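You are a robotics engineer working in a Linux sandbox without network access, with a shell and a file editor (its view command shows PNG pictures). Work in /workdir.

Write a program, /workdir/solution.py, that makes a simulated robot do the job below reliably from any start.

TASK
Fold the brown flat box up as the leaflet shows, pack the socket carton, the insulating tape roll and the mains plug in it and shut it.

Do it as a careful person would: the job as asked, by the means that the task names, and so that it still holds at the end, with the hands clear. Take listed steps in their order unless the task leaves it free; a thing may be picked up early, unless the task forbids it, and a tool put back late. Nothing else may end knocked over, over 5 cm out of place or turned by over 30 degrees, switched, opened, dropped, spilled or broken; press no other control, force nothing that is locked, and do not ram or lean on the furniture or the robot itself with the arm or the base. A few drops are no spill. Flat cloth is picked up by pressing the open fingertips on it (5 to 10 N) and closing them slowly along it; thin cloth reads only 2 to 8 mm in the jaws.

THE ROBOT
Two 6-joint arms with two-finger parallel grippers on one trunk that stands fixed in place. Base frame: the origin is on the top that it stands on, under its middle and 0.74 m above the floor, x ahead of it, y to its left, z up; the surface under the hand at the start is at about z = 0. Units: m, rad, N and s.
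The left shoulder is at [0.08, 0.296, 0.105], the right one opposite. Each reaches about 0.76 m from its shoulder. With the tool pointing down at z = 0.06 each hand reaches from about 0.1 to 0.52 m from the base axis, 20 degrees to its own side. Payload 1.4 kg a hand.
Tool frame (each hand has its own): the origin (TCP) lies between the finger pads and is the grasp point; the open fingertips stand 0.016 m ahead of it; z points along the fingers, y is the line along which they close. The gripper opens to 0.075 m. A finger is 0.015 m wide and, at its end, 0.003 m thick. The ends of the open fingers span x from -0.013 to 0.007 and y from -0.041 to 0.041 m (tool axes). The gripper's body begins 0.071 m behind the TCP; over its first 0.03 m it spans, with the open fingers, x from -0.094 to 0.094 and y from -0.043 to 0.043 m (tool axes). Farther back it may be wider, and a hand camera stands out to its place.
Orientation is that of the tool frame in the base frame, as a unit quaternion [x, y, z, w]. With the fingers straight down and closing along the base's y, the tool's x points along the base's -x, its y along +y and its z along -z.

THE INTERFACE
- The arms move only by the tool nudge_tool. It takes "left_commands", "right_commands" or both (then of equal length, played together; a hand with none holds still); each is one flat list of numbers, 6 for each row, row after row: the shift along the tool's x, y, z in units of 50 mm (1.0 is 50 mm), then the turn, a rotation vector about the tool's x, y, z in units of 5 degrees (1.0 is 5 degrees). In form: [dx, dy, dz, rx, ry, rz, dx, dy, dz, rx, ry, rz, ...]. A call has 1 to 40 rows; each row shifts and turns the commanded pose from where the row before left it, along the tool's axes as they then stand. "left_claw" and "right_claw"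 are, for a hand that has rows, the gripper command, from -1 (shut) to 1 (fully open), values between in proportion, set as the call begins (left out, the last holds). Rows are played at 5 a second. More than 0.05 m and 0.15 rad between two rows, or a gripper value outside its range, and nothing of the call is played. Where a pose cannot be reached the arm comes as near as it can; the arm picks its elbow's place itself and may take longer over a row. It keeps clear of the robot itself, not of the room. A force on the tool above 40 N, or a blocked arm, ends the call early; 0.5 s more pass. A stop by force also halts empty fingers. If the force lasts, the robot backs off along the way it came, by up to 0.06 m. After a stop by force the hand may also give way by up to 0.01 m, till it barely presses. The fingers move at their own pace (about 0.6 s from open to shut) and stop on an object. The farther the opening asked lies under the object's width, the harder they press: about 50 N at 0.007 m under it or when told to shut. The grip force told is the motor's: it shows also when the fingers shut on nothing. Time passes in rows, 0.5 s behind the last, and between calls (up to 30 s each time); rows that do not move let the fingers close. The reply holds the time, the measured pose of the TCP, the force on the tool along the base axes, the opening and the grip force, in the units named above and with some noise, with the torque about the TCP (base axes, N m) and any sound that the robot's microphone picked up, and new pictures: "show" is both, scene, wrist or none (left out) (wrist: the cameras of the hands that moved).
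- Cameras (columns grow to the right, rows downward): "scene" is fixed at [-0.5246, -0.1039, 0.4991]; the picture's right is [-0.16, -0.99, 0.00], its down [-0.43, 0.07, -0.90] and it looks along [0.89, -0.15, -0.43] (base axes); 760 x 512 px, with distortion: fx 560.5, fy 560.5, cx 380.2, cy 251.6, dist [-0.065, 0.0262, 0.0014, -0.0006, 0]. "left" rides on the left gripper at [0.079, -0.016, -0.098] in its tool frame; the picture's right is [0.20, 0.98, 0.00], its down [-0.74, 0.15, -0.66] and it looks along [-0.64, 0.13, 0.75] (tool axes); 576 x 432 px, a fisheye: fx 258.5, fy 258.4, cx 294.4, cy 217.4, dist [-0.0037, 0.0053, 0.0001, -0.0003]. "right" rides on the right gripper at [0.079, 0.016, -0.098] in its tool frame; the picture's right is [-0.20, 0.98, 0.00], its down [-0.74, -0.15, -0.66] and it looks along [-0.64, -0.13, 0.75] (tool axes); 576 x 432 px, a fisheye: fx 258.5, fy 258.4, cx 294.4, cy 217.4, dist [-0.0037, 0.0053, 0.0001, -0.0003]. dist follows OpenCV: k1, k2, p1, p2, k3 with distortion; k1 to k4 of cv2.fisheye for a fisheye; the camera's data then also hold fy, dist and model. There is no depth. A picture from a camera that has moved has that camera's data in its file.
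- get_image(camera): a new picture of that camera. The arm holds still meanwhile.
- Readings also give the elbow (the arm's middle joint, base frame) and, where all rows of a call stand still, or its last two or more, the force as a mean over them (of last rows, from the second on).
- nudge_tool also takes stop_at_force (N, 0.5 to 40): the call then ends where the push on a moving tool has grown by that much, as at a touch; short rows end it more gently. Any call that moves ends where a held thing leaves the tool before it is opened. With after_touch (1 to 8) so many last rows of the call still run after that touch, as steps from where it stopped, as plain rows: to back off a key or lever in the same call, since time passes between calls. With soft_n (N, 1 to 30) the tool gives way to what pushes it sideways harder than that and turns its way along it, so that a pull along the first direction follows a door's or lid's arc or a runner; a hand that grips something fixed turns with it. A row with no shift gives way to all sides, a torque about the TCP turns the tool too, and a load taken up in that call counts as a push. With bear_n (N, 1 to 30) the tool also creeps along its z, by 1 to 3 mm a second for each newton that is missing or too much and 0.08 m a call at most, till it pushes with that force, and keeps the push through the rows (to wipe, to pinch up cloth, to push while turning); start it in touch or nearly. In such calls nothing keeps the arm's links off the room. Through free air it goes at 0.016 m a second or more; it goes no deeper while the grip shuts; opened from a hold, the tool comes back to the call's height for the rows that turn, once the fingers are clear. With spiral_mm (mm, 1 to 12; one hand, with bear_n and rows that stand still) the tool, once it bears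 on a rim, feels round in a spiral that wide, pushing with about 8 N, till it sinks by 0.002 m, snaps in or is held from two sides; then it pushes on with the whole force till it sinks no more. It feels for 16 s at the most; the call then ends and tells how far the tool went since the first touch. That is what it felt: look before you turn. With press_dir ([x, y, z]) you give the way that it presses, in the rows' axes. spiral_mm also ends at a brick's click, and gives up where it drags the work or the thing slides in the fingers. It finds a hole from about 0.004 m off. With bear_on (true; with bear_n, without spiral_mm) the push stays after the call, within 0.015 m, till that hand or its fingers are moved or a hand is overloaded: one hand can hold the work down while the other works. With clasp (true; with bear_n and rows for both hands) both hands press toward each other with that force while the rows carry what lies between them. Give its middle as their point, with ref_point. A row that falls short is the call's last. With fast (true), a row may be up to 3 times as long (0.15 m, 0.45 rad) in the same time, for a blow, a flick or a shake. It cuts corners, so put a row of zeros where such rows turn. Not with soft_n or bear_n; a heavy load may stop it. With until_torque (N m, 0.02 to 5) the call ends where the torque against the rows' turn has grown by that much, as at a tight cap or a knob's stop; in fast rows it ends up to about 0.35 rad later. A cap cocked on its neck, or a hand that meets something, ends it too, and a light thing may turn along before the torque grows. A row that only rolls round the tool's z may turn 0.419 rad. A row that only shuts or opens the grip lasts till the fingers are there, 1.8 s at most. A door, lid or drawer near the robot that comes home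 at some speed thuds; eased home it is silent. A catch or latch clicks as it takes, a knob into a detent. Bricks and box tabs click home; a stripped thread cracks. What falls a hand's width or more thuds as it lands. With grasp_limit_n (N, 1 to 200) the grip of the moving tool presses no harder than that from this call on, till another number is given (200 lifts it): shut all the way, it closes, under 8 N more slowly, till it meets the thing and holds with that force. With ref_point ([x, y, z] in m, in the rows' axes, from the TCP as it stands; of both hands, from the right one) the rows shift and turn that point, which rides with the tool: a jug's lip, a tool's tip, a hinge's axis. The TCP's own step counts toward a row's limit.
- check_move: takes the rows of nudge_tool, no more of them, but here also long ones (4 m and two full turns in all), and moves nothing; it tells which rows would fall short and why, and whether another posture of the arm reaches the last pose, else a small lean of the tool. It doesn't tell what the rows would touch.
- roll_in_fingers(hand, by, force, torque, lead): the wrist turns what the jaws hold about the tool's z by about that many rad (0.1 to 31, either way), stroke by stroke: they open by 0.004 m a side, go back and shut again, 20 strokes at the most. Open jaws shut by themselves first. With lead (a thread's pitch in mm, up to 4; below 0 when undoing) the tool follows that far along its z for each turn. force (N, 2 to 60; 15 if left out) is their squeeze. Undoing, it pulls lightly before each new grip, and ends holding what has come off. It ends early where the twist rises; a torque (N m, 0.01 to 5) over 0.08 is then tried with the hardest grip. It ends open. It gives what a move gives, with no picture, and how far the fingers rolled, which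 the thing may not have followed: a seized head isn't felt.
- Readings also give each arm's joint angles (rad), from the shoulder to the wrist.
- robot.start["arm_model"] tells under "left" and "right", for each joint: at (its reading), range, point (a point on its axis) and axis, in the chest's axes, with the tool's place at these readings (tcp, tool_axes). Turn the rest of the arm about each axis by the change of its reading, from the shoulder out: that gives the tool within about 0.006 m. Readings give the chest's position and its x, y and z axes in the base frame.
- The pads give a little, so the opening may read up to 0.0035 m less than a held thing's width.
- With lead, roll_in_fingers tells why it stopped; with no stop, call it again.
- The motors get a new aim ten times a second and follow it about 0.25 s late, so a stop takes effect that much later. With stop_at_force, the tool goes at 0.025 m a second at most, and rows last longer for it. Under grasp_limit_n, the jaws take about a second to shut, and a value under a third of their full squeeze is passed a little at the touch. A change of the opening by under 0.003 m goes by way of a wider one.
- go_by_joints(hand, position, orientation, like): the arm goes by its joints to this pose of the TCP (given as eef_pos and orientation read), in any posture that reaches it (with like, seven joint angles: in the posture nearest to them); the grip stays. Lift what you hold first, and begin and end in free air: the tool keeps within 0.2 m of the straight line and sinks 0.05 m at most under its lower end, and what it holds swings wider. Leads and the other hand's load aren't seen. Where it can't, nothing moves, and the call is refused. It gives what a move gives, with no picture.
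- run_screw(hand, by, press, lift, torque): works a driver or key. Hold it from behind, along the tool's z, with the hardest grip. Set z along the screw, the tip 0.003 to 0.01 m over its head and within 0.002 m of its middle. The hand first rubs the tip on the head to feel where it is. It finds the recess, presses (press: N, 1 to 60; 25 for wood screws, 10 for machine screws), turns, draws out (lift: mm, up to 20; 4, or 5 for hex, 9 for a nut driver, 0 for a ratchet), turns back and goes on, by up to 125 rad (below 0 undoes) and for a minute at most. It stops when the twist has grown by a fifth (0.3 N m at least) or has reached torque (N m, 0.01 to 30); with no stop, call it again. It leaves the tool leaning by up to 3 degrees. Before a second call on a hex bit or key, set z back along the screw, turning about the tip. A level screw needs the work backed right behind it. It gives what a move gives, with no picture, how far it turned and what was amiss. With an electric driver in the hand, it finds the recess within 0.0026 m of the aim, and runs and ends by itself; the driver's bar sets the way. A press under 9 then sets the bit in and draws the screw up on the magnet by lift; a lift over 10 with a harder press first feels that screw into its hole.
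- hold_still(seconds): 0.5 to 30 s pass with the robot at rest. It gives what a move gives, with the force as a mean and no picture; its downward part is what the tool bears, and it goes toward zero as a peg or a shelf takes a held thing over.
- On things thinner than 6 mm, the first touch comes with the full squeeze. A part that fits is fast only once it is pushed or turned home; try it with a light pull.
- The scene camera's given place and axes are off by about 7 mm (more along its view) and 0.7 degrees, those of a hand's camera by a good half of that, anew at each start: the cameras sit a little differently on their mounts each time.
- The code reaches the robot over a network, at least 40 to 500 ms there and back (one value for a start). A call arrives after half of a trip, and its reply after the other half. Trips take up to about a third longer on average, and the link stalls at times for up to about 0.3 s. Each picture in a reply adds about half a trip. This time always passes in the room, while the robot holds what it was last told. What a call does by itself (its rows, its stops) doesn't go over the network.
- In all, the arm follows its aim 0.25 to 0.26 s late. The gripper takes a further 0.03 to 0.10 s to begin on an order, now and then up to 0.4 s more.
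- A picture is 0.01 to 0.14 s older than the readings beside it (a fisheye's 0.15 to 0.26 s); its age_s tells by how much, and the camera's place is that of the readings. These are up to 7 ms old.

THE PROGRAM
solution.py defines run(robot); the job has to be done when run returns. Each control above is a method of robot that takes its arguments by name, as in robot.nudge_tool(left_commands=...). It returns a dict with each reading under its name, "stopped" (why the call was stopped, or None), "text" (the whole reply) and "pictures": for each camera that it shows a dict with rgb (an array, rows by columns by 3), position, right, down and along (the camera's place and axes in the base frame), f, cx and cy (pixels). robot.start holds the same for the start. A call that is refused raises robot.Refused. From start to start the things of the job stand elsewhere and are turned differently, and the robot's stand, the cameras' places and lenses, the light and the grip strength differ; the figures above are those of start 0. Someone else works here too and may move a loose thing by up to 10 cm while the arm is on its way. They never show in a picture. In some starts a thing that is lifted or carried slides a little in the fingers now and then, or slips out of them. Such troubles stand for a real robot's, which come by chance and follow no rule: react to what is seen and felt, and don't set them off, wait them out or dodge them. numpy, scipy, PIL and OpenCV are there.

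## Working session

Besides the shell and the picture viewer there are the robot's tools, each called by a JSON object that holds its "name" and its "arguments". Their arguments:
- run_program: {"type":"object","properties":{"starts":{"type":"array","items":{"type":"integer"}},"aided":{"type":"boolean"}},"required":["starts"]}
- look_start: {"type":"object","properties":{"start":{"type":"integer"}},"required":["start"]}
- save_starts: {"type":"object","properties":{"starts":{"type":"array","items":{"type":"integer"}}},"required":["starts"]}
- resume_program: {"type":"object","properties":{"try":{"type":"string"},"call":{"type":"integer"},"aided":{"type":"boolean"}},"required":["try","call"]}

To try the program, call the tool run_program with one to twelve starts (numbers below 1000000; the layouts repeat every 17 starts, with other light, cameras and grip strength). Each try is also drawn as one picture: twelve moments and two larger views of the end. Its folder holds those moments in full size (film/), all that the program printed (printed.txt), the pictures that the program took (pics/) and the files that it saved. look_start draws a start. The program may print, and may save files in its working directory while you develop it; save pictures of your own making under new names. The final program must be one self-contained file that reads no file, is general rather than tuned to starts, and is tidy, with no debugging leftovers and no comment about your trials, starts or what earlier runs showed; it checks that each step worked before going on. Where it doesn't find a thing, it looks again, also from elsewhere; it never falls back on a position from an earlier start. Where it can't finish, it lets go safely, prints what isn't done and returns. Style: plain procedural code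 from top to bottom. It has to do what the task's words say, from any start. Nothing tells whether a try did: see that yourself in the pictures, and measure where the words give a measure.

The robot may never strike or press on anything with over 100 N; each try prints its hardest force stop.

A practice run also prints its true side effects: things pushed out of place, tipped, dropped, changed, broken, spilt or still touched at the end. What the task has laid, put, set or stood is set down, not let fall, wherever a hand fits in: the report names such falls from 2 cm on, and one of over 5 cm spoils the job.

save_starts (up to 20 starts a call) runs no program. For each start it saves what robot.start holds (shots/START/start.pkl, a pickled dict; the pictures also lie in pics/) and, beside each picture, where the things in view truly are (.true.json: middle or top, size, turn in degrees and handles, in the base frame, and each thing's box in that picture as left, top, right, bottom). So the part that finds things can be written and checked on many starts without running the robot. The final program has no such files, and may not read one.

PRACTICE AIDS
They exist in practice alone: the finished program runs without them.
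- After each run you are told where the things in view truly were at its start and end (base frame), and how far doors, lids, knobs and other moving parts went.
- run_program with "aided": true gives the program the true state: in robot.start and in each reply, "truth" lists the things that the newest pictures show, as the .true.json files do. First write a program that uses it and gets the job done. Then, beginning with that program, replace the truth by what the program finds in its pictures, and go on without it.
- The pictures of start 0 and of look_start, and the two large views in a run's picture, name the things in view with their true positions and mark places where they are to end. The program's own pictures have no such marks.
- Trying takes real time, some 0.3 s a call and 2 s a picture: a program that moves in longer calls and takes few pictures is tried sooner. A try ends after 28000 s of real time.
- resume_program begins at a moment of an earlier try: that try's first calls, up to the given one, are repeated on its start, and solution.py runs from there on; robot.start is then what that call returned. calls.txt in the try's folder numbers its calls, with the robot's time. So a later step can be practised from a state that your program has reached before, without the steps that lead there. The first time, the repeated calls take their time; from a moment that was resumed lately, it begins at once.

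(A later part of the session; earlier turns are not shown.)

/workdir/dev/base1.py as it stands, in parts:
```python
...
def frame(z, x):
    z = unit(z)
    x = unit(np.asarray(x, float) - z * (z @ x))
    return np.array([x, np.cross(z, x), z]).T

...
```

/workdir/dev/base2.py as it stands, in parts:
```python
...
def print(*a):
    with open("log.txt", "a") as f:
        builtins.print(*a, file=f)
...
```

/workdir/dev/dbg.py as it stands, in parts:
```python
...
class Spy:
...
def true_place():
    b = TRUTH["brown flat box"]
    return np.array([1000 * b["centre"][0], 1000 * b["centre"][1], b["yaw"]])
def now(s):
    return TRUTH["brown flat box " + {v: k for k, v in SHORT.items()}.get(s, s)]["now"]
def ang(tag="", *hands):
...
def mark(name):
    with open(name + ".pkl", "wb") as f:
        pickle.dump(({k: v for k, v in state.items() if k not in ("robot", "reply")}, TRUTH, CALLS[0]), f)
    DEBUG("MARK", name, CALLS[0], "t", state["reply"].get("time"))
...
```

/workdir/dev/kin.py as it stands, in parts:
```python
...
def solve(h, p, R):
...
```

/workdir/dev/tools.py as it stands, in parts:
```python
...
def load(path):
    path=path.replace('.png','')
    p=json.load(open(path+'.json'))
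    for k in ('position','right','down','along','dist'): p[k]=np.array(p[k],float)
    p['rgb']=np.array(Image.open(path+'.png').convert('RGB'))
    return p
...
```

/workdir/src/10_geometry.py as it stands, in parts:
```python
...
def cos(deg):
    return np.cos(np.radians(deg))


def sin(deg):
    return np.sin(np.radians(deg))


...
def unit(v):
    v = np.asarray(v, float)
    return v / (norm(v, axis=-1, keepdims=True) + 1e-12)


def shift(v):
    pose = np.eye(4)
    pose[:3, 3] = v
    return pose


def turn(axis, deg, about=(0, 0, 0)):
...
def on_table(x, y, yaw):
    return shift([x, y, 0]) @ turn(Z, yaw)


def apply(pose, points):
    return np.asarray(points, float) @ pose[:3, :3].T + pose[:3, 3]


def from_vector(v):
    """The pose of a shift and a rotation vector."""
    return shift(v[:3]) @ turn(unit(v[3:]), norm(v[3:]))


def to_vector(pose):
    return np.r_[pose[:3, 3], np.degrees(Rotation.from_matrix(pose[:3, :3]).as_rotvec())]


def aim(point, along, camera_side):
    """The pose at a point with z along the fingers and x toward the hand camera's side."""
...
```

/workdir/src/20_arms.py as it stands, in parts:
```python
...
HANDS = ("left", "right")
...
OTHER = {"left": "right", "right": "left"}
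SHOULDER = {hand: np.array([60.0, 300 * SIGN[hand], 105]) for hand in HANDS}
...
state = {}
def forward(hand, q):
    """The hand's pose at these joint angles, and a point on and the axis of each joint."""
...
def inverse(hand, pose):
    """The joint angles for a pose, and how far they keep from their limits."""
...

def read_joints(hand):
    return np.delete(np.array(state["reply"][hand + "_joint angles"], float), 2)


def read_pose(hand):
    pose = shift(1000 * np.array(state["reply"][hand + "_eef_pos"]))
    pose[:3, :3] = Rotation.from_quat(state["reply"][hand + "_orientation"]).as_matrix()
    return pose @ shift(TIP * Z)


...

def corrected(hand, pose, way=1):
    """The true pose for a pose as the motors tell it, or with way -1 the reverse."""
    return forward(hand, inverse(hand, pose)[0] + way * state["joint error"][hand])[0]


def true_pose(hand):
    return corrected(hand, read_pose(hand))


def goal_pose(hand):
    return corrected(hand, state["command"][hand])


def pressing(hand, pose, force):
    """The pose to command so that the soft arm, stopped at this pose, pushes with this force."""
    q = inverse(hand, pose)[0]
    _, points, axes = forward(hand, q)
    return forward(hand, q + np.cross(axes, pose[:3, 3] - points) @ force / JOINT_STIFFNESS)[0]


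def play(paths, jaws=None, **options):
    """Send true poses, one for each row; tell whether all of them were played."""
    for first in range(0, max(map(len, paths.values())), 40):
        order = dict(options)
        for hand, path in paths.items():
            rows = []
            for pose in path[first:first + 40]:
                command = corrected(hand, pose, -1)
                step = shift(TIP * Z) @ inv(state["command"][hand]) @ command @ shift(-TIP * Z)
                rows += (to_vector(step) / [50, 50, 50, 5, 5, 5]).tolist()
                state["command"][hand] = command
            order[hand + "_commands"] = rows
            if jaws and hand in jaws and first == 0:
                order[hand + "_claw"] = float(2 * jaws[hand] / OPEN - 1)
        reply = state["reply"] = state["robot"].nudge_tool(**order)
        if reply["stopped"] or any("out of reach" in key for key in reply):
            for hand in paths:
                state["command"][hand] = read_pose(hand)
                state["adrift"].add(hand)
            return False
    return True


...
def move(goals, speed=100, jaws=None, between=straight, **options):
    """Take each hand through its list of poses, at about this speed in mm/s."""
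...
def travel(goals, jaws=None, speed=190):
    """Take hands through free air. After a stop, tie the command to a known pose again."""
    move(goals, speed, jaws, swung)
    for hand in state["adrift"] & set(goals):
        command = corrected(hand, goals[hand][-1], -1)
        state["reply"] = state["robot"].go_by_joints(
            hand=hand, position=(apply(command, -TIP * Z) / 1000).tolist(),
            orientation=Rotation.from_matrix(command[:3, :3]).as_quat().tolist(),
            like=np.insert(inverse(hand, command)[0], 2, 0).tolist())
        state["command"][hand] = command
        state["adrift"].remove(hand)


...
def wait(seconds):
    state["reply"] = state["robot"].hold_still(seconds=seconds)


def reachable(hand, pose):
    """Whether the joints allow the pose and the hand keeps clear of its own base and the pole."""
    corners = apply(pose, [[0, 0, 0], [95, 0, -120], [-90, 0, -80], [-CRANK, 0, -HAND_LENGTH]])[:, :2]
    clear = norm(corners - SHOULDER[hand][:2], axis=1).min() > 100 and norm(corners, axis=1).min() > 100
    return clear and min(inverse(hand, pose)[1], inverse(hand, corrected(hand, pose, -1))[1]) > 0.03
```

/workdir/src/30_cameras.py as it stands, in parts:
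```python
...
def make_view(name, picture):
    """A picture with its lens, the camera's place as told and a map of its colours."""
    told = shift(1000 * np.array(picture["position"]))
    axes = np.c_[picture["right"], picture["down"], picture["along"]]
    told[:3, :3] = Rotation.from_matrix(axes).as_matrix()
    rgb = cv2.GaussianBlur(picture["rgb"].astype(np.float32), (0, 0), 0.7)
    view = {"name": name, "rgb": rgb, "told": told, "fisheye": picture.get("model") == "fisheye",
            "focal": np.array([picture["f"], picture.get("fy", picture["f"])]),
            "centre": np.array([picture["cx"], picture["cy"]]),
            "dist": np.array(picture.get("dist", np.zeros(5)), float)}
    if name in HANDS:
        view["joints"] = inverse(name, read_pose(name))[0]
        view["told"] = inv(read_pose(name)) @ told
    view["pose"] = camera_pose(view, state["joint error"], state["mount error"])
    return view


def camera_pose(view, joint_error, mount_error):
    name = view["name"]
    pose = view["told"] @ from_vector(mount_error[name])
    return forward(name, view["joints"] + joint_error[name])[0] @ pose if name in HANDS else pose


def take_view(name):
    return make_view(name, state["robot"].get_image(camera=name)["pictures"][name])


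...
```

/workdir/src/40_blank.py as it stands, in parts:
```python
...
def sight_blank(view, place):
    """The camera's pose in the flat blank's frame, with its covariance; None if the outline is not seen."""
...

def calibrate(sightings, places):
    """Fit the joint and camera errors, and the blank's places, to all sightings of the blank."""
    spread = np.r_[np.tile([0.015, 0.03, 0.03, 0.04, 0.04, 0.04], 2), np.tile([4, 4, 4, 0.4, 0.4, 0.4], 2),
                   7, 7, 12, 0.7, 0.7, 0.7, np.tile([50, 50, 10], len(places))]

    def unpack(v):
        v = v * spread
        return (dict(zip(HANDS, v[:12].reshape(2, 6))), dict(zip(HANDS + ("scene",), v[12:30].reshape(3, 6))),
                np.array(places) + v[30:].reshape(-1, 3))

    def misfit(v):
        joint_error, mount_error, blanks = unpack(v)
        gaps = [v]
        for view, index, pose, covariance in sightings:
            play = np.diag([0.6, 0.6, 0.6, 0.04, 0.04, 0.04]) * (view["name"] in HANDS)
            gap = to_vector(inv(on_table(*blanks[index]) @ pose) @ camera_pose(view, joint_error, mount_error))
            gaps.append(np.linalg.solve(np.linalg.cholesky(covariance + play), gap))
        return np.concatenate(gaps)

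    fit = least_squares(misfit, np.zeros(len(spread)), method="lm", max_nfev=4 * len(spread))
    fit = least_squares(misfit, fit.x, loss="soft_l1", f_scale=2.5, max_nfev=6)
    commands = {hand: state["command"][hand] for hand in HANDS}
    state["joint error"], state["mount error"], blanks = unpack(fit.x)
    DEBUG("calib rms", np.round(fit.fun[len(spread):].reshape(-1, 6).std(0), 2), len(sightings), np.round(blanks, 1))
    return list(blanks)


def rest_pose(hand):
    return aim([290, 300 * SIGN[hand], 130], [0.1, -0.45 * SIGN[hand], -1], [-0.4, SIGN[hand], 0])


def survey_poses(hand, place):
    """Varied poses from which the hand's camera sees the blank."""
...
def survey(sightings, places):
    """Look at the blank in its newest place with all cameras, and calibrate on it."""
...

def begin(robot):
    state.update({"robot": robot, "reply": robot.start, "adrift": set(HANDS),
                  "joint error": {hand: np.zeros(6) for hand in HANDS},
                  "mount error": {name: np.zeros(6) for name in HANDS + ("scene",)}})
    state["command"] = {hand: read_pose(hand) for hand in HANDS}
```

```bash
cd /workdir; cat > dev/lib.py <<'E'
import glob,pickle,sys,json,time,os
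from PIL import Image
for f in sorted(glob.glob('/workdir/src/[1-8]*.py')): exec(compile(open(f).read(),f,'exec'))
np.set_printoptions(precision=2,suppress=True,linewidth=200)
def DEBUG(*a): print(*a)
state.update({"joint error": {hand: np.zeros(6) for hand in HANDS},"mount error": {name: np.zeros(6) for name in HANDS + ("scene",)},"command":{h:np.eye(4) for h in HANDS}})
def rundir(run): return glob.glob('/workdir/runs/%s*'%run)[0] if not os.path.isdir('/workdir/runs/%s'%run) else '/workdir/runs/%s'%run
def views_of(run,calls=None):
    run=rundir(run);out=[]
    with open(run+'/views.pkl','rb') as f:
        while True:
            try: v=pickle.load(f)
            except EOFError: return out
            if calls is not None and v['call'] not in calls: continue
            v['raw']=np.array(Image.open('%s/pics/%03d_%s.png'%(run,v['call'],v['name'])).convert('RGB'))
            v['rgb']=cv2.GaussianBlur(v['raw'].astype(np.float32),(0,0),0.7)
            out.append(v)
def load_state(run,name):
    st,tr,n=pickle.load(open(rundir(run)+'/'+name+'.pkl','rb'));state.update(st);return tr
def tplace(tr):
    b=tr['brown flat box'];return np.array([1000*b['centre'][0],1000*b['centre'][1],b['yaw']])
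def save(im,n='a'): Image.fromarray(np.asarray(im).astype(np.uint8)).save(f'/workdir/v/{n}.png')
def sheet(ims,cols=3,w=None,n='a'):
    w=w or 1500//cols;h=max(int(i.shape[0]*w/i.shape[1]) for i in ims)
    out=np.zeros((h*-(-len(ims)//cols),w*cols,3),np.uint8)
    for k,i in enumerate(ims):
        i=cv2.resize(np.ascontiguousarray(i).astype(np.uint8),(w,int(i.shape[0]*w/i.shape[1])),interpolation=cv2.INTER_AREA if w<i.shape[1] else cv2.INTER_CUBIC)
        out[k//cols*h:k//cols*h+i.shape[0],k%cols*w:k%cols*w+w]=i
    save(out,n)
E
cat > dev/t1.py <<'E'
from lib import *
for run in ('015_start30','015_start2'):
    V=views_of(run)[2:];tp=tplace(V[0]['truth'])
    S=[(v,0,*sight_blank(v,tp)) for v in V]
    for h in HANDS:
        def f(x):
            return np.concatenate([to_vector(inv(on_table(*tp)@p)@camera_pose(v,{h:x[:6]},{h:x[6:]}))*[1,1,1,4,4,4] for v,_,p,c in S if v['name']==h]+[x/[.04,.04,.04,.04,.04,.04,4,4,4,.4,.4,.4]])
        o=least_squares(f,np.zeros(12))
        print(h,np.degrees(o.x[:6]),o.x[6:])
        for e,s in zip(o.fun[:-12].reshape(-1,6)/[1,1,1,4,4,4],[s for s in S if s[0]['name']==h]): print(e,np.sqrt(np.diag(s[3])),s[0]['joints'])
E
cd dev; python3 t1.py
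```

```text
Traceback (most recent call last):
  File "/workdir/dev/t1.py", line 3, in <module>
    V=views_of(run)[2:];tp=tplace(V[0]['truth'])
      ~~~~~~~~^^^^^
  File "/workdir/dev/lib.py", line 15, in views_of
    v['raw']=np.array(Image.open('%s/pics/%03d_%s.png'%(run,v['call'],v['name'])).convert('RGB'))
                      ~~~~~~~~~~^^^^^^^^^^^^^^^^^^^^^^^^^^^^^^^^^^^^^^^^^^^^^^^^^
FileNotFoundError: [Errno 2] No such file or directory: '/workdir/runs/015_start30/pics/009_left.png'
```

```bash
cd /workdir; ls runs/015_start30/pics/*.png | xargs -n1 basename | tr '\n' ' '; head -14 runs/015_start30/calls.txt | cut -c1-150
```

```text
000_left.png 000_right.png 000_scene.png 004_scene.png 005_scene.png 007_left.png 010_left.png 012_left.png 014_left.png 017_left.png 019_left.png 023_right.png 025_right.png 028_right.png 030_right.png 032_right.png 035_right.png 037_right.png 039_right.png 1 2.8 s nudge_tool
2 3.6 s go_by_joints
3 4.4 s go_by_joints
4 4.5 s get_image
5 5.0 s get_image
6 9.0 s nudge_tool
7 9.1 s get_image
8 11.3 s nudge_tool
9 11.4 s get_image
10 13.7 s nudge_tool
11 13.7 s get_image
12 16.2 s nudge_tool
13 16.2 s get_image
14 18.7 s nudge_tool
```

```bash
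cd /workdir; python3 - <<'E'
s=open('dev/lib.py').read()
a=s.index('def views_of');b=s.index('def load_state')
s=s[:a]+'''def views_of(run,calls=None):
    run=rundir(run);out=[]
    with open(run+'/views.pkl','rb') as f:
        while True:
            try: out.append(pickle.load(f))
            except EOFError: break
    files=sorted(glob.glob(run+'/pics/*.png'),key=lambda p:int(os.path.basename(p).split('_')[0]))
    for v in out[::-1]:
        v['file']=files.pop() if v['call'] else '%s/pics/000_%s.png'%(run,v['name'])
        assert v['name'] in os.path.basename(v['file'])
    out=[v for v in out if calls is None or v['call'] in calls]
    for v in out:
        v['raw']=np.array(Image.open(v['file']).convert('RGB'))
        v['rgb']=cv2.GaussianBlur(v['raw'].astype(np.float32),(0,0),0.7)
    return out
'''+s[b:]
open('dev/lib.py','w').write(s)
E
cd dev; python3 t1.py; df -h /workdir | tail -1
```

```text
left [-1.07 -0.03  0.01  2.85  0.07  1.56] [-1.33 -2.21 -3.8  -0.31  0.09  0.06]
[-0.03  2.92  2.99  0.45  0.19  0.23] [0.83 0.81 0.94 0.15 0.14 0.09] [ 1.28 -0.28  2.48  0.16  1.68 -1.45]
[-2.21 -2.5  -2.27 -0.07  0.26 -0.26] [0.61 0.66 0.23 0.11 0.11 0.09] [ 1.06  0.67  1.03  1.08  1.61 -1.14]
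[ 2.64  4.17  0.33  0.31 -0.21 -0.18] [0.5  0.52 0.26 0.1  0.09 0.08] [ 1.61  0.68  1.02  1.26  2.09 -0.17]
[-1.89 -0.21  0.2  -0.03  0.14 -0.15] [0.68 0.72 0.29 0.12 0.1  0.08] [ 1.11  0.28  1.36  1.07  1.58 -0.  ]
[ 2.6  -3.67 -0.06 -0.4  -0.61 -0.1 ] [2.19 1.16 1.53 0.24 0.33 0.14] [0.58 0.44 1.43 0.85 0.96 0.15]
[-1.04 -0.62 -0.83 -0.14  0.19  0.44] [0.44 0.39 0.36 0.09 0.11 0.11] [1.23 0.28 1.78 0.67 2.24 1.2 ]
right [ 1.57 -1.86  2.4  -2.89  0.93 -1.3 ] [ 1.61  2.67 -4.07 -0.35 -0.23 -0.26]
[-0.5  -3.13  0.43 -0.14  0.82  0.91] [2.17 0.98 0.38 0.21 0.33 0.14] [ 0.2  -0.09  2.18  0.75  0.84 -1.37]
[-2.98 -4.41 -4.18 -0.17  0.27 -0.38] [0.62 0.69 0.34 0.14 0.1  0.07] [ 0.77 -0.14  2.04  1.16  1.58 -1.05]
[ 2.75  7.49 -1.61  0.26  0.07 -0.28] [3.01 1.13 1.04 0.29 0.62 0.23] [ 0.43  0.67  1.08  1.39  1.57 -0.01]
[-2.05  0.26  2.23  0.09 -0.09 -0.54] [1.57 0.92 0.39 0.16 0.2  0.2 ] [ 0.54 -0.18  1.81  1.34  1.57 -0.01]
[-1.21 -2.56 -1.51 -1.27 -0.17 -0.04] [2.23 0.86 0.56 0.16 0.35 0.25] [0.93 0.15 1.75 1.15 2.11 0.  ]
[ 4.02  0.62 -1.46  0.11 -0.36 -0.34] [2.02 1.44 0.41 0.3  0.3  0.16] [0.33 0.23 1.64 1.19 1.56 1.1 ]
[-1.06  2.56  5.13  0.82 -0.58 -0.07] [0.41 0.85 0.19 0.16 0.07 0.11] [ 0.51 -0.64  2.5   0.77  1.41  1.3 ]
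[ 0.96 -1.11  1.38  0.44  0.13  0.84] [2.68 0.91 0.71 0.21 0.39 0.22] [ 0.79 -0.23  2.28  0.85  2.32  1.47]
left [-0.64  0.92 -1.11  3.43  2.06  1.68] [-0.83 -3.11  2.63 -0.23  0.11  0.04]
[1.93 8.29 0.4  0.46 0.23 0.15] [0.74 0.75 0.73 0.15 0.13 0.08] [ 1.4  -0.94  2.73  0.6   1.82 -1.3 ]
[-3.54 -1.03 -0.21 -0.31  0.59  0.36] [1.78 2.01 1.12 0.37 0.32 0.08] [ 0.68  0.29  1.77  0.66  0.9  -1.21]
[-2.93 -1.55  0.74 -0.15 -0.31  0.02] [0.66 0.78 0.28 0.14 0.11 0.08] [ 0.99  0.57  1.16  1.31  1.58 -1.12]
[ 2.49 -3.06 -0.08  0.01  0.03 -0.11] [2.64 1.05 0.62 0.23 0.54 0.2 ] [ 0.82  0.59  1.19  1.09  1.57 -0.01]
[-3.    1.18 -0.41 -0.07  0.06  0.04] [0.71 0.91 0.38 0.14 0.11 0.08] [ 1.06 -0.21  1.87  1.05  1.57  0.01]
[ 4.54 -3.22  0.68 -0.1  -0.28 -0.23] [2.69 1.02 1.49 0.22 0.44 0.2 ] [0.49 0.42 1.4  1.17 1.04 0.09]
[ 2.39 -1.21 -0.93  0.28 -0.29 -0.05] [1.39 0.57 0.26 0.14 0.21 0.19] [1.01 0.35 1.49 1.21 1.55 1.1 ]
[ 0.24  1.19  1.01  0.04 -0.01  0.46] [1.28 0.93 1.17 0.21 0.23 0.14] [1.11 0.19 1.82 0.99 2.17 1.23]
[-2.12 -0.43 -1.25 -0.07 -0.05 -0.65] [0.93 0.91 0.24 0.17 0.15 0.16] [1.05 0.02 2.06 0.54 1.5  1.44]
right [ 0.22 -0.39  0.96 -0.26  0.76 -0.19] [ 1.09 -1.78  0.59 -0.13 -0.02 -0.06]
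[ 2.06 -1.32  0.75 -0.04  0.03 -0.18] [2.81 1.9  1.49 0.36 0.52 0.14] [ 0.54  0.11  1.98  0.68  0.87 -1.28]
[-0.57 -0.11  0.07 -0.06 -0.21 -0.15] [0.68 0.51 0.36 0.1  0.11 0.07] [ 1.22 -0.77  2.54  0.87  1.75 -1.26]
[-0.37 -0.5  -1.79 -0.27 -0.16 -0.03] [0.89 0.76 0.35 0.17 0.14 0.08] [ 1.17  0.08  1.81  1.15  1.59 -1.09]
[ 0.86 -0.58 -0.03  0.36 -0.11 -0.01] [0.69 0.9  0.27 0.16 0.13 0.07] [ 0.6  -0.07  1.98  1.22  1.02 -0.16]
[-0.96  1.32 -0.7  -0.25  0.26 -0.11] [3.45 1.52 0.58 0.25 0.53 0.26] [ 1.2   0.26  1.61  1.15  2.11 -0.05]
[ 0.5   1.54  0.63  0.22 -0.11 -0.15] [1.23 1.25 0.41 0.22 0.18 0.13] [ 0.95  0.02  1.63  1.32  1.57 -0.  ]
[-2.07 -0.14  0.89  0.04  0.25  0.21] [2.63 0.67 0.64 0.19 0.54 0.2 ] [0.72 0.41 1.47 1.01 1.57 0.  ]
[ 1.55  0.27  0.64  0.15 -0.34 -0.06] [2.09 0.77 0.53 0.18 0.35 0.16] [0.67 0.37 1.47 1.21 1.56 1.11]
[-1.06 -0.4  -0.48 -0.09  0.4   0.5 ] [2.02 0.42 0.53 0.11 0.36 0.17] [ 1.16 -0.19  2.26  0.83  2.31  1.45]
/dev/vda        252G  1.8G   80G   3% /
```

```bash
cd /workdir; cat > dev/e2.py <<'E'
def run(robot):
    begin(Spy(robot))
    travel({h: [rest_pose(h)] for h in HANDS}, {h: 0 for h in HANDS})
    place = true_place()
    rng = np.random.default_rng(0)
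    for hand in HANDS:
        for k in range(4):
            poses = survey_poses(hand, place + (k > 0) * rng.normal(size=3) * [25, 25, 60])
            for pose in poses[::(-1)**k]:
                if k:
                    p2 = pose @ from_vector(rng.normal(size=6) * [0, 0, 0, 10, 10, 15]); p2[2, 3] = rng.uniform(30, 90)
                    if reachable(hand, p2): pose = p2
                if norm(pose[:2, 3] - goal_pose(OTHER[hand])[:2, 3]) > 190:
                    travel({hand: [pose, pose, pose]})
                    if k == 0: take_view(hand)
                    wait(1.0)
                    take_view(hand)
        travel({hand: [rest_pose(hand)]})
E
./mk dev/e2.py
```

```text
(no output)
```

{"name": "run_program", "arguments": {"starts": [30,2], "aided": true}}

```text
start 30: the program ran to its end; ended at 268 s after 197 calls; force stops 0; side effects: none; picture: runs/016_start30/film.png
truly, at the start (base frame, m): brown flat box middle [0.319, -0.14, 0.002], turned 98.0 degrees; socket carton middle [0.152, -0.427, 0.013], turned -103.0 degrees; brown flat box inside top [0.318, -0.14, 0.003], turned 98.0 degrees; insulating tape roll middle [0.301, 0.176, 0.009], turned 9.0 degrees; mains plug middle [0.132, 0.037, 0.01], turned 124.0 degrees; brown flat box left front ear middle [0.422, -0.24, 0.002], turned to -0.0 degrees (shut 90.0, open 0.0); brown flat box left side middle [0.336, -0.253, 0.002], turned to 0.0 degrees (shut 90.0, open 0.0); brown flat box left back ear middle [0.253, -0.265, 0.002], turned to 0.0 degrees (shut 90.0, open 0.0); brown flat box front wall middle [0.403, -0.128, 0.002], turned to -0.0 degrees (shut 90.0, open 0.0); brown flat box wall top middle [0.428, -0.124, 0.002], turned to -0.0 degrees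 (shut 90.0, open 0.0); brown flat box inner wall middle [0.454, -0.12, 0.002], turned to -0.0 degrees (shut 90.0, open 0.0); brown flat box back wall middle [0.236, -0.152, 0.002], turned to -0.0 degrees (shut 90.0, open 0.0); brown flat box left lid wing middle [0.17, -0.266, 0.002], turned to 0.0 degrees (shut 90.0, open 0.0); brown flat box lid middle [0.158, -0.163, 0.002], turned to -0.0 degrees (shut 90.0, open 0.0); brown flat box right front ear middle [0.389, -0.015, 0.002], turned to -0.0 degrees (shut 90.0, open 0.0); brown flat box right side middle [0.303, -0.027, 0.002], turned to 0.0 degrees (shut 90.0, open 0.0)
truly, at the end (base frame, m): brown flat box middle [0.319, -0.14, 0.002], turned 98.0 degrees; socket carton middle [0.152, -0.427, 0.013], turned -103.0 degrees; brown flat box inside top [0.318, -0.14, 0.003], turned 98.0 degrees; insulating tape roll middle [0.301, 0.176, 0.009], turned 9.0 degrees; mains plug middle [0.132, 0.037, 0.01], turned 124.0 degrees; brown flat box left back ear middle [0.253, -0.265, 0.002], turned to 0.0 degrees (shut 90.0, open 0.0); brown flat box left side middle [0.336, -0.253, 0.002], turned to 0.0 degrees (shut 90.0, open 0.0); brown flat box left lid wing middle [0.17, -0.266, 0.002], turned to 0.0 degrees (shut 90.0, open 0.0); brown flat box left front ear middle [0.422, -0.24, 0.002], turned to -0.0 degrees (shut 90.0, open 0.0); brown flat box back wall middle [0.236, -0.152, 0.002], turned to -0.0 degrees (shut 90.0, open 0.0); brown flat box lid middle [0.158, -0.163, 0.002], turned to -0.0 degrees (shut 90.0, open 0.0); brown flat box front wall middle [0.403, -0.128, 0.002], turned to -0.0 degrees (shut 90.0, open 0.0); brown flat box wall top middle [0.428, -0.124, 0.002], turned to -0.0 degrees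 (shut 90.0, open 0.0); brown flat box lid flap middle [0.084, -0.174, 0.002], turned to 0.0 degrees (shut 90.0, open 0.0); brown flat box inner wall middle [0.454, -0.12, 0.002], turned to -0.0 degrees (shut 90.0, open 0.0); brown flat box right back ear middle [0.22, -0.039, 0.002], turned to 0.0 degrees (shut 90.0, open 0.0)
truly, parts that move: brown flat box left front ear turns from 90 (shut) to 0 (open) degrees: -0 at the start, -0 to -0 on the way, -0 at the end; brown flat box left side turns from 90 (shut) to 0 (open) degrees: 0 at the start, 0 to 0 on the way, 0 at the end; brown flat box left back ear turns from 90 (shut) to 0 (open) degrees: 0 at the start, 0 to 0 on the way, 0 at the end; brown flat box front wall turns from 90 (shut) to 0 (open) degrees: -0 at the start, -0 to -0 on the way, -0 at the end; brown flat box wall top turns from 90 (shut) to 0 (open) degrees: -0 at the start, -0 to -0 on the way, -0 at the end; brown flat box inner wall turns from 90 (shut) to 0 (open) degrees: -0 at the start, -0 to -0 on the way, -0 at the end; brown flat box back wall turns from 90 (shut) to 0 (open) degrees: -0 at the start, -0 to -0 on the way, -0 at the end; brown flat box left lid wing turns from 90 (shut) to 0 (open) degrees: 0 at the start, 0 to 0 on the way, 0 at the end

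start 2: the program ran to its end; ended at 302 s after 230 calls; force stops 0; side effects: none; picture: runs/016_start2/film.png
truly, at the start (base frame, m): brown flat box middle [0.275, -0.038, 0.002], turned 93.0 degrees; socket carton middle [0.197, -0.431, 0.013], turned -90.0 degrees; brown flat box inside top [0.273, -0.038, 0.003], turned 93.0 degrees; insulating tape roll middle [0.09, 0.14, 0.009], turned -172.0 degrees; mains plug middle [0.232, 0.222, 0.01], turned 81.0 degrees; brown flat box left front ear middle [0.367, -0.147, 0.002], turned to -0.0 degrees (shut 90.0, open 0.0); brown flat box left side middle [0.28, -0.152, 0.002], turned to 0.0 degrees (shut 90.0, open 0.0); brown flat box right front ear middle [0.356, 0.081, 0.002], turned to -0.0 degrees (shut 90.0, open 0.0); brown flat box left back ear middle [0.197, -0.155, 0.002], turned to 0.0 degrees (shut 90.0, open 0.0); brown flat box right side middle [0.269, 0.076, 0.002], turned to 0.0 degrees (shut 90.0, open 0.0); brown flat box wall top middle [0.385, -0.032, 0.002], turned to -0.0 degrees (shut 90.0, open 0.0); brown flat box inner wall middle [0.41, -0.031, 0.002], turned to -0.0 degrees (shut 90.0, open 0.0); brown flat box front wall middle [0.359, -0.033, 0.002], turned to -0.0 degrees (shut 90.0, open 0.0); brown flat box right back ear middle [0.186, 0.072, 0.002], turned to 0.0 degrees (shut 90.0, open 0.0); brown flat box left lid wing middle [0.114, -0.149, 0.002], turned to 0.0 degrees (shut 90.0, open 0.0); brown flat box back wall middle [0.191, -0.042, 0.002], turned to -0.0 degrees (shut 90.0, open 0.0)
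truly, at the end (base frame, m): brown flat box middle [0.275, -0.038, 0.002], turned 93.0 degrees; socket carton middle [0.197, -0.431, 0.013], turned -90.0 degrees; brown flat box inside top [0.273, -0.038, 0.003], turned 93.0 degrees; insulating tape roll middle [0.09, 0.14, 0.009], turned -172.0 degrees; mains plug middle [0.232, 0.222, 0.01], turned 81.0 degrees; brown flat box left side middle [0.28, -0.152, 0.002], turned to 0.0 degrees (shut 90.0, open 0.0); brown flat box left back ear middle [0.197, -0.155, 0.002], turned to 0.0 degrees (shut 90.0, open 0.0); brown flat box left front ear middle [0.367, -0.147, 0.002], turned to -0.0 degrees (shut 90.0, open 0.0); brown flat box right side middle [0.269, 0.076, 0.002], turned to 0.0 degrees (shut 90.0, open 0.0); brown flat box left lid wing middle [0.114, -0.149, 0.002], turned to 0.0 degrees (shut 90.0, open 0.0); brown flat box right front ear middle [0.356, 0.081, 0.002], turned to -0.0 degrees (shut 90.0, open 0.0); brown flat box right back ear middle [0.186, 0.072, 0.002], turned to 0.0 degrees (shut 90.0, open 0.0); brown flat box front wall middle [0.359, -0.033, 0.002], turned to -0.0 degrees (shut 90.0, open 0.0); brown flat box back wall middle [0.191, -0.042, 0.002], turned to -0.0 degrees (shut 90.0, open 0.0); brown flat box wall top middle [0.385, -0.032, 0.002], turned to -0.0 degrees (shut 90.0, open 0.0); brown flat box inner wall middle [0.41, -0.031, 0.002], turned to -0.0 degrees (shut 90.0, open 0.0)
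truly, parts that move: brown flat box left front ear turns from 90 (shut) to 0 (open) degrees: -0 at the start, -0 to -0 on the way, -0 at the end; brown flat box left side turns from 90 (shut) to 0 (open) degrees: 0 at the start, 0 to 0 on the way, 0 at the end; brown flat box right front ear turns from 90 (shut) to 0 (open) degrees: -0 at the start, -0 to -0 on the way, -0 at the end; brown flat box left back ear turns from 90 (shut) to 0 (open) degrees: 0 at the start, 0 to 0 on the way, 0 at the end; brown flat box right side turns from 90 (shut) to 0 (open) degrees: 0 at the start, 0 to 0 on the way, 0 at the end; brown flat box wall top turns from 90 (shut) to 0 (open) degrees: -0 at the start, -0 to -0 on the way, -0 at the end; brown flat box inner wall turns from 90 (shut) to 0 (open) degrees: -0 at the start, -0 to -0 on the way, -0 at the end; brown flat box front wall turns from 90 (shut) to 0 (open) degrees: -0 at the start, -0 to -0 on the way, -0 at the end
```

```bash
cd /workdir/dev; cat > t2.py <<'E'
from lib import *
out={}
for run in ('016_start30','016_start2'):
    V=views_of(run);tp=tplace(V[0]['truth'])
    S=[]
    for v in V:
        s=sight_blank(v,tp)
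        if s is None: print('none',v['call']);continue
        v={k:x for k,x in v.items() if k not in('rgb','raw','truth')}
        if S and S[-1][0]['call']==v['call']-2:
            if len(S)%3==0: print(to_vector(inv(S[-1][1])@s[0]),to_vector(inv(S[-1][0]['pose'])@v['pose']))
            S.pop()
        S.append((v,*s))
    out[run]=(tp,S)
pickle.dump(out,open('sight.pkl','wb'))
E
python3 t2.py
```

```text
(no output)
```

```bash
cd /workdir/dev; cat > t3.py <<'E'
from lib import *
D=pickle.load(open('sight.pkl','rb'))
def grav(h,q):
    T,pts,ax=forward(h,q)
    ms=[(1.3,(pts[1]+pts[2])/2,1),(0.9,(pts[2]+pts[3])/2,2),(0.45,pts[4],3),(0.37,pts[4],4),(0.6,pts[4]+T[:3,2]*70,5)]
    return sum(m*9.81e-3*np.cross(ax,c-pts)@[0,0,-1]*(np.arange(6)<=k) for m,c,k in ms)
V=views_of('016_start30',range(0,22));tp=D['016_start30'][0]
for a,b in zip(V[::2],V[1::2]): print(a['call'],b['call'],to_vector(inv(sight_blank(a,tp)[0])@sight_blank(b,tp)[0]))
for run,(tp,S) in D.items():
  for h in HANDS:
    W=[(v,on_table(*tp)@p,inv(np.linalg.cholesky(c*0.5+np.diag([.3,.3,.3,.01,.01,.01]))),grav(h,v['joints'])) for v,p,c in S if v['name']==h]
    def f(x,use,raw=False):
        E=[]
        for v,p,L,g in W:
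            d=x[:6]+use[0]*x[15:21]*g+use[1]*x[21:27]*np.tanh(g/0.05)+use[2]*x[27:33]*(v['joints']-[1,0,1.7,1,1.57,0])
            C=from_vector(x[33:39]*use[3]*[50,50,50,10,10,10])@camera_pose(v,{h:d},{h:x[6:12]})
            e=to_vector(inv(shift([x[12],x[13],0])@turn(Z,x[14],[*tp[:2],0])@p)@C)
            E.append(np.r_[apply(from_vector(e),[0,0,140])-[0,0,140],e[3:]] if raw else L@e)
        if raw: return np.array(E)
        return np.r_[np.ravel(E),x[:6]/0.04,x[6:9]/4,x[9:12]/0.4,x[12:15]/0.3,x[15:]/0.05]
    for use in [(0,0,0,0),(1,0,0,0),(0,1,0,0),(0,0,1,0),(0,0,0,1),(1,1,0,0)]:
        o=least_squares(f,np.zeros(39),args=(use,),max_nfev=3,method='trf',x_scale=np.full(39,1e3));E=o.fun[:6*len(W)]
        print(run[-7:],h,len(W),use,round(E.std(),2),f(o.x,use,True).std(0),[np.degrees(o.x[15+6*i:21+6*i]) for i in range(4) if use[i]])
        if sum(use) in(0,2): print('   off',np.degrees(o.x[:6]),'cam',o.x[6:15])
E
python3 t3.py
```

```text
5 7 [ 0.07  0.04 -0.07 -0.   -0.02  0.01]
9 11 [-0.02  0.05 -0.06  0.    0.02  0.01]
13 15 [ 0.02 -0.14 -0.01 -0.01  0.   -0.  ]
17 19 [ 0.03  0.09 -0.01  0.03 -0.   -0.  ]
start30 left 19 (0, 0, 0, 0) 4.98 [ 3.73  0.96 25.35  3.34  0.25  0.32] []
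   off [-1.21 -0.24  0.3   2.81 -0.01  2.  ] cam [-1.09 -1.33 -3.41 -0.57  0.07 -0.06 -0.46  0.63  0.67]
start30 left 19 (1, 0, 0, 0) 4.71 [ 3.64  1.79 25.83  3.25  0.27  0.32] [array([ 0.  , -0.16, -0.5 , -1.17, -1.19,  0.  ])]
start30 left 19 (0, 1, 0, 0) 4.97 [ 3.72  0.96 25.31  3.34  0.27  0.34] [array([-0.  , -0.1 ,  0.19,  1.92, -0.12,  0.  ])]
start30 left 19 (0, 0, 1, 0) 4.79 [ 3.53  1.5  25.57  3.28  0.27  0.35] [array([ 0.26, -0.73,  0.29,  0.63,  0.62,  0.05])]
start30 left 19 (0, 0, 0, 1) 4.74 [ 3.67  1.26 25.65  3.36  0.21  0.38] [array([ 4.45,  1.86, -2.46, -0.75, -7.18, -3.79])]
start30 left 19 (1, 1, 0, 0) 4.7 [ 3.65  1.81 25.85  3.25  0.27  0.32] [array([-0.  , -0.16, -0.52, -1.16, -1.92, -0.  ]), array([0.  , 1.  , 1.67, 3.18, 0.13, 0.  ])]
   off [-1.08  0.64  1.07 -0.17  0.2   2.32] cam [-0.77  0.6  -5.37 -0.4   0.04 -0.11 -0.05 -0.12  0.9 ]
start30 right 27 (0, 0, 0, 0) 2.16 [1.73 1.78 1.33 0.24 0.42 0.24] []
   off [ 1.45 -0.7   1.22 -2.86  0.6  -2.98] cam [ 1.4   3.01 -3.53 -0.33  0.04 -0.16  3.81  1.94  1.83]
start30 right 27 (1, 0, 0, 0) 1.92 [1.67 1.39 1.24 0.26 0.41 0.24] [array([-0.  ,  0.12, -0.52,  0.79, -0.66,  0.  ])]
start30 right 27 (0, 1, 0, 0) 2.02 [1.71 1.78 1.18 0.24 0.4  0.25] [array([-0.  ,  0.41,  0.77,  0.11, -0.13,  0.  ])]
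start30 right 27 (0, 0, 1, 0) 1.88 [1.61 1.39 1.33 0.27 0.37 0.23] [array([ 0.12,  0.37, -0.55, -0.59,  0.34, -0.16])]
start30 right 27 (0, 0, 0, 1) 1.12 [0.92 0.63 0.84 0.18 0.28 0.18] [array([-6.15,  2.45, -4.02, -0.65, -5.91, -5.77])]
start30 right 27 (1, 1, 0, 0) 1.86 [1.61 1.4  1.19 0.27 0.39 0.23] [array([ 0.  ,  0.12, -0.53,  0.57, -1.43,  0.  ]), array([-0.  ,  0.06,  2.46,  0.16,  0.16,  0.  ])]
   off [ 1.5  -1.49  1.57 -3.12  0.63 -2.86] cam [ 1.26  3.54 -4.08 -0.28  0.04 -0.14  2.84  1.36  1.75]
_start2 left 25 (0, 0, 0, 0) 1.73 [1.45 1.33 1.15 0.3  0.26 0.2 ] []
   off [-0.79  0.43  0.25  2.49  2.14  2.32] cam [-0.55 -0.66  0.48 -0.14  0.1  -0.01 -1.74  2.47  0.97]
_start2 left 25 (1, 0, 0, 0) 1.5 [1.06 0.98 1.15 0.29 0.28 0.21] [array([-0.  , -0.  ,  0.73,  0.18, -0.45,  0.  ])]
_start2 left 25 (0, 1, 0, 0) 1.56 [1.32 1.18 1.29 0.24 0.28 0.19] [array([-0.  ,  0.2 ,  0.08,  0.37, -0.03,  0.  ])]
_start2 left 25 (0, 0, 1, 0) 1.57 [1.14 1.01 1.22 0.32 0.26 0.2 ] [array([ 0.06,  0.16,  0.54, -0.01,  0.14,  0.03])]
_start2 left 25 (0, 0, 0, 1) 1.03 [0.68 0.63 0.89 0.17 0.17 0.16] [array([ 5.28,  0.21, -3.64,  3.19, -3.38, -5.15])]
_start2 left 25 (1, 1, 0, 0) 1.43 [1.02 0.91 1.23 0.26 0.29 0.21] [array([-0.  , -0.02,  0.68, -0.14, -1.51,  0.  ]), array([-0.  ,  0.51, -2.23,  0.24,  0.13,  0.  ])]
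   off [-0.73  0.34 -1.43  2.56  2.15  2.4 ] cam [-0.03 -1.24  0.9  -0.08  0.18  0.05 -1.02  1.34  0.98]
_start2 right 28 (0, 0, 0, 0) 1.67 [1.05 1.19 1.   0.27 0.37 0.18] []
   off [-0.06 -0.19  0.89 -0.35  0.53 -0.45] cam [ 0.97 -1.21  0.8  -0.18 -0.06 -0.06  0.19  0.23  0.  ]
_start2 right 28 (1, 0, 0, 0) 1.52 [0.92 0.98 0.98 0.25 0.36 0.19] [array([-0.  ,  0.03,  0.21,  0.31,  0.16,  0.  ])]
_start2 right 28 (0, 1, 0, 0) 1.47 [0.89 1.07 1.01 0.21 0.36 0.18] [array([-0.  , -0.05,  0.44,  0.25,  0.  ,  0.  ])]
_start2 right 28 (0, 0, 1, 0) 1.54 [1.03 1.1  1.   0.24 0.36 0.17] [array([-0.01, -0.24, -0.34, -0.6 ,  0.04, -0.09])]
_start2 right 28 (0, 0, 0, 1) 1.14 [0.91 0.51 0.85 0.2  0.27 0.17] [array([ 1.15, -2.41, -3.83, -2.39, -3.93,  0.61])]
_start2 right 28 (1, 1, 0, 0) 1.43 [0.81 0.93 1.   0.21 0.36 0.19] [array([ 0.  ,  0.03,  0.23, -0.05,  0.22,  0.  ]), array([-0.  , -0.05, -0.24,  0.22, -0.02,  0.  ])]
   off [-0.04 -0.28 -0.15 -0.22  0.56 -0.42] cam [ 0.97 -1.88  1.22 -0.2  -0.02 -0.02  0.26  0.31  0.02]
```

```bash
cd /workdir; cat > dev/ed.py <<'E'
def rep(f,a,b,n=1):
    f='/workdir/'+f;s=open(f).read()
    assert s.count(a)>=1,('missing',a[:60])
    assert n==0 or s.count(a)==n,('count',s.count(a),a[:60])
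    open(f,'w').write(s.replace(a,b))
def fn(f,name,new):
    import re
    f='/workdir/'+f;s=open(f).read()
    a=s.index('def '+name+'(');m=re.search(r'\n\n\n(?=\S|\Z)',s[a:])
    b=a+m.end() if m else len(s)
    open(f,'w').write(s[:a]+(new.strip('\n')+'\n\n\n' if new.strip() else '')+s[b:])
E
cd dev; python3 - <<'E'
from ed import *
fn('src/20_arms.py','corrected','''
def base_error(hand, errors):
    return shift(SHOULDER[hand]) @ from_vector(errors[hand]["base"]) @ shift(-SHOULDER[hand])


def calibrated(hand, q, errors):
    """Where the hand truly is when the motors read these joint angles."""
    return base_error(hand, errors) @ forward(hand, q + errors[hand]["joints"])[0]


def command_for(hand, pose):
    """What the motors must be told for the hand to be truly at this pose."""
    q = inverse(hand, inv(base_error(hand, state["errors"])) @ pose)[0]
    return forward(hand, q - state["errors"][hand]["joints"])[0]
''')
rep('src/20_arms.py','return corrected(hand, read_pose(hand))','return calibrated(hand, inverse(hand, read_pose(hand))[0], state["errors"])')
rep('src/20_arms.py','return corrected(hand, state["command"][hand])','return calibrated(hand, inverse(hand, state["command"][hand])[0], state["errors"])')
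rep('src/20_arms.py','corrected(hand, pose, -1)','command_for(hand, pose)',2)
rep('src/20_arms.py','corrected(hand, goals[hand][-1], -1)','command_for(hand, goals[hand][-1])')
fn('src/20_arms.py','read_joints','')
fn('src/30_cameras.py','camera_pose','''
def camera_pose(view, errors):
    name = view["name"]
    pose = view["told"] @ from_vector(errors[name]["mount"])
    return calibrated(name, view["joints"], errors) @ pose if name in HANDS else pose
''')
rep('src/30_cameras.py','camera_pose(view, state["joint error"], state["mount error"])','camera_pose(view, state["errors"])')
fn('src/40_blank.py','calibrate','''
def unpack_errors(v):
    """The errors of the arms and cameras, from numbers in units of their usual size."""
    errors = {"scene": {"mount": v[36:42] * [7, 7, 12, 0.7, 0.7, 0.7]}}
    for hand, part in zip(HANDS, v[:36].reshape(2, 3, 6)):
        errors[hand] = {"joints": part[0] * [0.015, 0.015, 0.015, 0.04, 0.04, 0.04],
                        "base": part[1] * [3, 3, 3, 0.5, 0.5, 0.5], "mount": part[2] * [3, 3, 3, 0.3, 0.3, 0.3]}
    return errors


def calibrate(sightings, places):
    """Fit the errors of the arms and cameras, and the blank's places, to all sightings of the blank."""
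    def blanks(v):
        return np.array(places) + v[42:].reshape(-1, 3) * [50, 50, 10]

    def misfit(v):
        errors, frames = unpack_errors(v), [on_table(*place) for place in blanks(v)]
        gaps = [v]
        for view, index, pose, covariance in sightings:
            slack = np.diag([0.3, 0.3, 0.3, 0.01, 0.01, 0.01]) * (view["name"] in HANDS)
            gap = to_vector(inv(frames[index] @ pose) @ camera_pose(view, errors))
            gap = np.linalg.solve(np.linalg.cholesky(covariance / 2 + slack), gap)
            gaps.append(gap / np.sqrt(1 + norm(gap) / 8))
        return np.concatenate(gaps)

    v = np.zeros(42 + 3 * len(places))
    for _ in range(2):
        v = least_squares(misfit, v, x_scale=30, max_nfev=6).x
        gaps = norm(misfit(v)[len(v):].reshape(-1, 6), axis=1)
        DEBUG("calib", np.round(gaps, 1), np.round(blanks(v), 1))
        sightings[:] = [sighting for sighting, gap in zip(sightings, gaps) if gap < 6]
    state["errors"] = unpack_errors(v)
    return list(blanks(v))
''')
fn('src/40_blank.py','begin','''
def begin(robot):
    state.clear()
    state.update(robot=robot, reply=robot.start, adrift=set(HANDS), errors=unpack_errors(np.zeros(42)))
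    state["command"] = {hand: read_pose(hand) for hand in HANDS}
''')
rep('dev/lib.py','''"joint error": {hand: np.zeros(6) for hand in HANDS},"mount error": {name: np.zeros(6) for name in HANDS + ("scene",)},''','"errors":unpack_errors(np.zeros(42)),')
E
cat > t4.py <<'E'
from lib import *
D=pickle.load(open('sight.pkl','rb'))
for run,(tp,S) in D.items():
    V=views_of(run.replace('016','015'))[2:]
    A=[(v,0,*sight_blank(v,tp)) for v in V]
    t=time.time();pl=calibrate(A,[tp+[5,-8,1]]);print(time.time()-t)
    for h in HANDS:
        E=[]
        for v,p,c in S:
            if v['name']==h:
                C=camera_pose(v,state['errors']);E.append(apply(on_table(*pl[0])@p,[0,0,140])-apply(C,[0,0,140]))
        E=np.array(E);E=E[norm(E,axis=1)<20];print(h,E.mean(0),E.std(0),abs(E).max(0),state['errors'][h])
E
python3 t4.py
```

```text
calib [3.  1.6 3.  1.9 1.9 1.9 1.7 2.2 2.5 2.3 2.1 1.5 2.3 1.4 1.5] [[ 325.1 -138.7   99.3]]
calib [0.6 1.4 3.1 1.9 1.9 1.8 1.7 2.2 2.5 2.2 2.2 1.6 2.3 1.3 1.4] [[ 325.1 -138.8   99.3]]
2.2709670066833496
left [ 0.28 -0.16  0.09] [0.81 0.7  0.59] [1.7  2.6  1.24] {'joints': array([-0.02,  0.  ,  0.  ,  0.04, -0.  ,  0.05]), 'base': array([ 5.1 ,  0.23, -0.01,  0.25, -0.49,  0.31]), 'mount': array([-0.42, -0.03, -4.81, -0.27,  0.17,  0.11])}
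right [ 0.06  0.18 -0.19] [0.87 0.97 0.78] [2.04 2.23 2.67] {'joints': array([ 0.01,  0.  , -0.  , -0.04,  0.01, -0.05]), 'base': array([-3.92, -1.57, -0.67, -0.27, -0.48,  0.24]), 'mount': array([ 1.06,  0.63, -0.93, -0.28,  0.02, -0.07])}
calib [8.5 0.8 1.7 1.7 1.5 1.5 1.  2.1 1.7 2.7 2.5 1.3 2.  1.9 2.2 1.8 2.2 2.2 2.1] [[270.3 -34.8  93.6]]
calib [0.8 1.7 1.7 1.5 1.5 1.  2.1 1.7 2.7 2.5 1.3 2.1 1.9 2.2 1.8 2.2 2.2 2.1] [[269.9 -34.6  93.7]]
2.269524097442627
left [ 0.23 -0.62 -0.45] [0.85 0.82 0.59] [2.04 2.64 1.58] {'joints': array([-0.01, -0.  ,  0.01,  0.05,  0.03,  0.05]), 'base': array([ 1.17,  0.79, -1.55,  0.58, -0.55,  0.11]), 'mount': array([-0.06, -0.39, -1.02, -0.17,  0.14,  0.06])}
right [ 0.21  0.21 -0.19] [0.86 0.86 0.67] [2.44 2.01 1.6 ] {'joints': array([ 0.01, -0.  ,  0.01,  0.  ,  0.  , -0.  ]), 'base': array([-1.13, -0.83, -2.19, -0.37, -0.4 ,  0.22]), 'mount': array([ 0.91, -1.24,  0.68, -0.13, -0.03, -0.06])}
```

```bash
cd /workdir; cat > src/50_model.py <<'E'
# ---------------------------------------------------------------- the box as hinged panels
# Box frame: origin under the middle of the floor, x toward the right side, y toward the lid.
# A panel: its parent, a point on its hinge, the hinge's axis and its outline on the flat blank.

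def strip(near, far, near_half, far_half):
    return [(-near_half, near), (near_half, near), (far_half, far), (-far_half, far)]


PANELS = {
    "floor": (None, (0, 0), X, strip(-61.5, 61.5, 91.5, 91.5)),
    "front wall": ("floor", (0, -61.5), -X, strip(-61.5, -106.5, 91.5, 91.5)),
    "wall top": ("front wall", (0, -106.5), -X, strip(-106.5, -113.5, 89.5, 89.5)),
    "inner wall": ("wall top", (0, -113.5), -X, strip(-113.5, -156, 89.5, 87)),
    "back wall": ("floor", (0, 61.5), X, strip(61.5, 106.5, 91.5, 91.5)),
    "lid": ("back wall", (0, 106.5), X, strip(106.5, 220, 87.5, 87.5)),
    "flap": ("lid", (0, 220), X, strip(220, 258, 83, 71)),
}
END = {1: "right ", -1: "left "}
for end, prefix in END.items():
    for part, parent, hinge, axis, corners in (
            ("side", "floor", (91.5, 0), -end * Y, [(91.5, -58.5), (137, -58.5), (137, 58.5), (91.5, 58.5)]),
            ("front ear", prefix + "side", (0, -58.3), -X,
             [(94.5, -58.3), (94.5, -115.7), (125, -115.7), (135.5, -96), (135.5, -58.3)]),
            ("back ear", prefix + "side", (0, 58.3), X,
             [(94.5, 58.3), (135.3, 58.3), (135.1, 93), (125, 112.2), (94.5, 112.2)]),
            ("wing", "lid", (86, 0), -end * Y,
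             [(86, 112.2), (100.5, 120), (113, 133), (124.4, 155), (124.4, 200.5), (86, 215.6)])):
        PANELS[prefix + part] = (parent, (end * hinge[0], hinge[1]), axis, [(end * x, y) for x, y in corners])


def panel_poses(angles):
    """For each panel, what takes its points from the flat blank to the box folded by these angles."""
    poses = {None: np.eye(4)}
    for name, (parent, hinge, axis, _) in PANELS.items():
        poses[name] = poses[parent] @ turn(axis, angles.get(name, 0), (*hinge, 1.5))
    return poses


E
cat > src/70_fold.py <<'E'
# ---------------------------------------------------------------- folding

def leaning(toward, deg):
    """The direction of fingers that point down and, by so many degrees, toward somewhere."""
    return sin(deg) * unit(toward) - cos(deg) * Z


def at_box(hand, point, along, camera_side, opening=0, finger=-Z, force=(0, 0, 0)):
    """A pose given in the box frame. With open jaws, the point is the tip of the finger on the named side."""
    pose = aim(point, along, camera_side)
    pose = state["frame"] @ pose @ shift(-np.sign(pose[:3, 1] @ finger) * opening / 2 * Y)
    CHECK(hand, pose)
    return pressing(hand, pose, state["frame"][:3, :3] @ force)


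def hold_down(hand, point, along, camera_side, force=20):
    point = np.array(point, float)
    travel({hand: [at_box(hand, point + 65 * Z, along, camera_side)]}, {hand: 0})
    move({hand: [at_box(hand, point + 2 * Z, along, camera_side),
                 at_box(hand, point, along, camera_side, force=-force * Z)]}, 60)


def rise(*hands, height=70):
    """Take the push off, then lift the hands straight up."""
    move({hand: [true_pose(hand), shift(max(height - true_pose(hand)[2, 3], 0) * Z) @ true_pose(hand)] for hand in hands})


E
cat >> dev/dbg.py <<'E'
def CHECK(hand, pose):
    if not reachable(hand, pose): DEBUG("   unreachable?", hand, pose[:3, 3], inverse(hand, pose))
def tframe():
    state["frame"] = on_table(*(true_place() + state["bias"]))
def snap(*names):
    return [take_view(n) for n in names or ("scene", "left", "right")]
def startup(robot):
    begin(Spy(robot))
    travel({h: [rest_pose(h)] for h in HANDS}, {h: 0 for h in HANDS})
    places, sightings = [true_place()], []
    survey(sightings, places)
    G = on_table(*true_place()) @ inv(on_table(*places[-1]))
    for h in HANDS:
        state["errors"][h]["base"] = to_vector(shift(-SHOULDER[h]) @ G @ base_error(h, state["errors"]) @ shift(SHOULDER[h]))
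    v = take_view("scene")
    state["errors"]["scene"]["mount"] = to_vector(inv(v["told"]) @ G @ v["pose"])
    state["bias"] = np.zeros(3)
    tframe(); mark("cal")

E
cat > dev/e3.py <<'E'
def side(hand, s, lean, tops):
    holder = OTHER[hand]
    hold_down(holder, [-15 * s, 0, 4], leaning(s * X, 25), Y, 22); ang("hold", holder)
    along = leaning(-s * X, lean)
    def tip(r, lift, a, push=0, up=0):
        P = panel_poses({END[s] + "side": a})[END[s] + "side"]
        return at_box(hand, apply(P, [s * (91.5 + r), 0, lift]), along, Y, 30, force=P[:3, :3] @ [-s * push, 0, up])
    z = 2.9 * sin(lean)
    travel({hand: [tip(55, 40, 0)]}, {hand: 30})
    move({hand: [tip(55, 6, 0), tip(52, z, 0, 0, -2.5)]}, 40); ang("down", hand)
    move({hand: [tip(45.5, z, 0, 2, -2), tip(45.5, z, 0, 12, -1)]}, 40); ang("push", hand)
    for a, push, up in ((8, 12, 1), (16, 11, 1.5), (30, 8, 2), (45, 5, 2)):
        move({hand: [tip(45.5, 2, a, push, up)]}, 40); ang("lift %d" % a, hand)
    move({hand: [tip(44, -1, 52, 0, 2), tip(33, -1, 60, 0, 3)]}, 40); ang("under", hand)
    move({hand: [tip(33, -1, 80, 0, 3), tip(33, -1, 100, 0, 3)]}, 60); ang("100", hand)
    for top in tops:
        move({hand: [tip(33, -2, a, 0, 4) for a in np.linspace(100, top, 4)]}, 60); ang(str(top), hand)
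        move({hand: [tip(33, -2, a) for a in np.linspace(top, 55, 6)]}, 60); ang("rel", hand)
        if now(END[s] + "side") > 87: break
    rise(hand, holder)
    travel({h: [rest_pose(h)] for h in HANDS}); snap(); ang("done")

def run(robot):
    startup(robot)
    side("right", -1, 60, (150, 165, 175, 185))
    tframe(); mark("s1")
    side("left", 1, 45, (150, 165, 175, 185))
    tframe(); mark("s2")
E
./mk dev/e3.py
```

```text
(no output)
```

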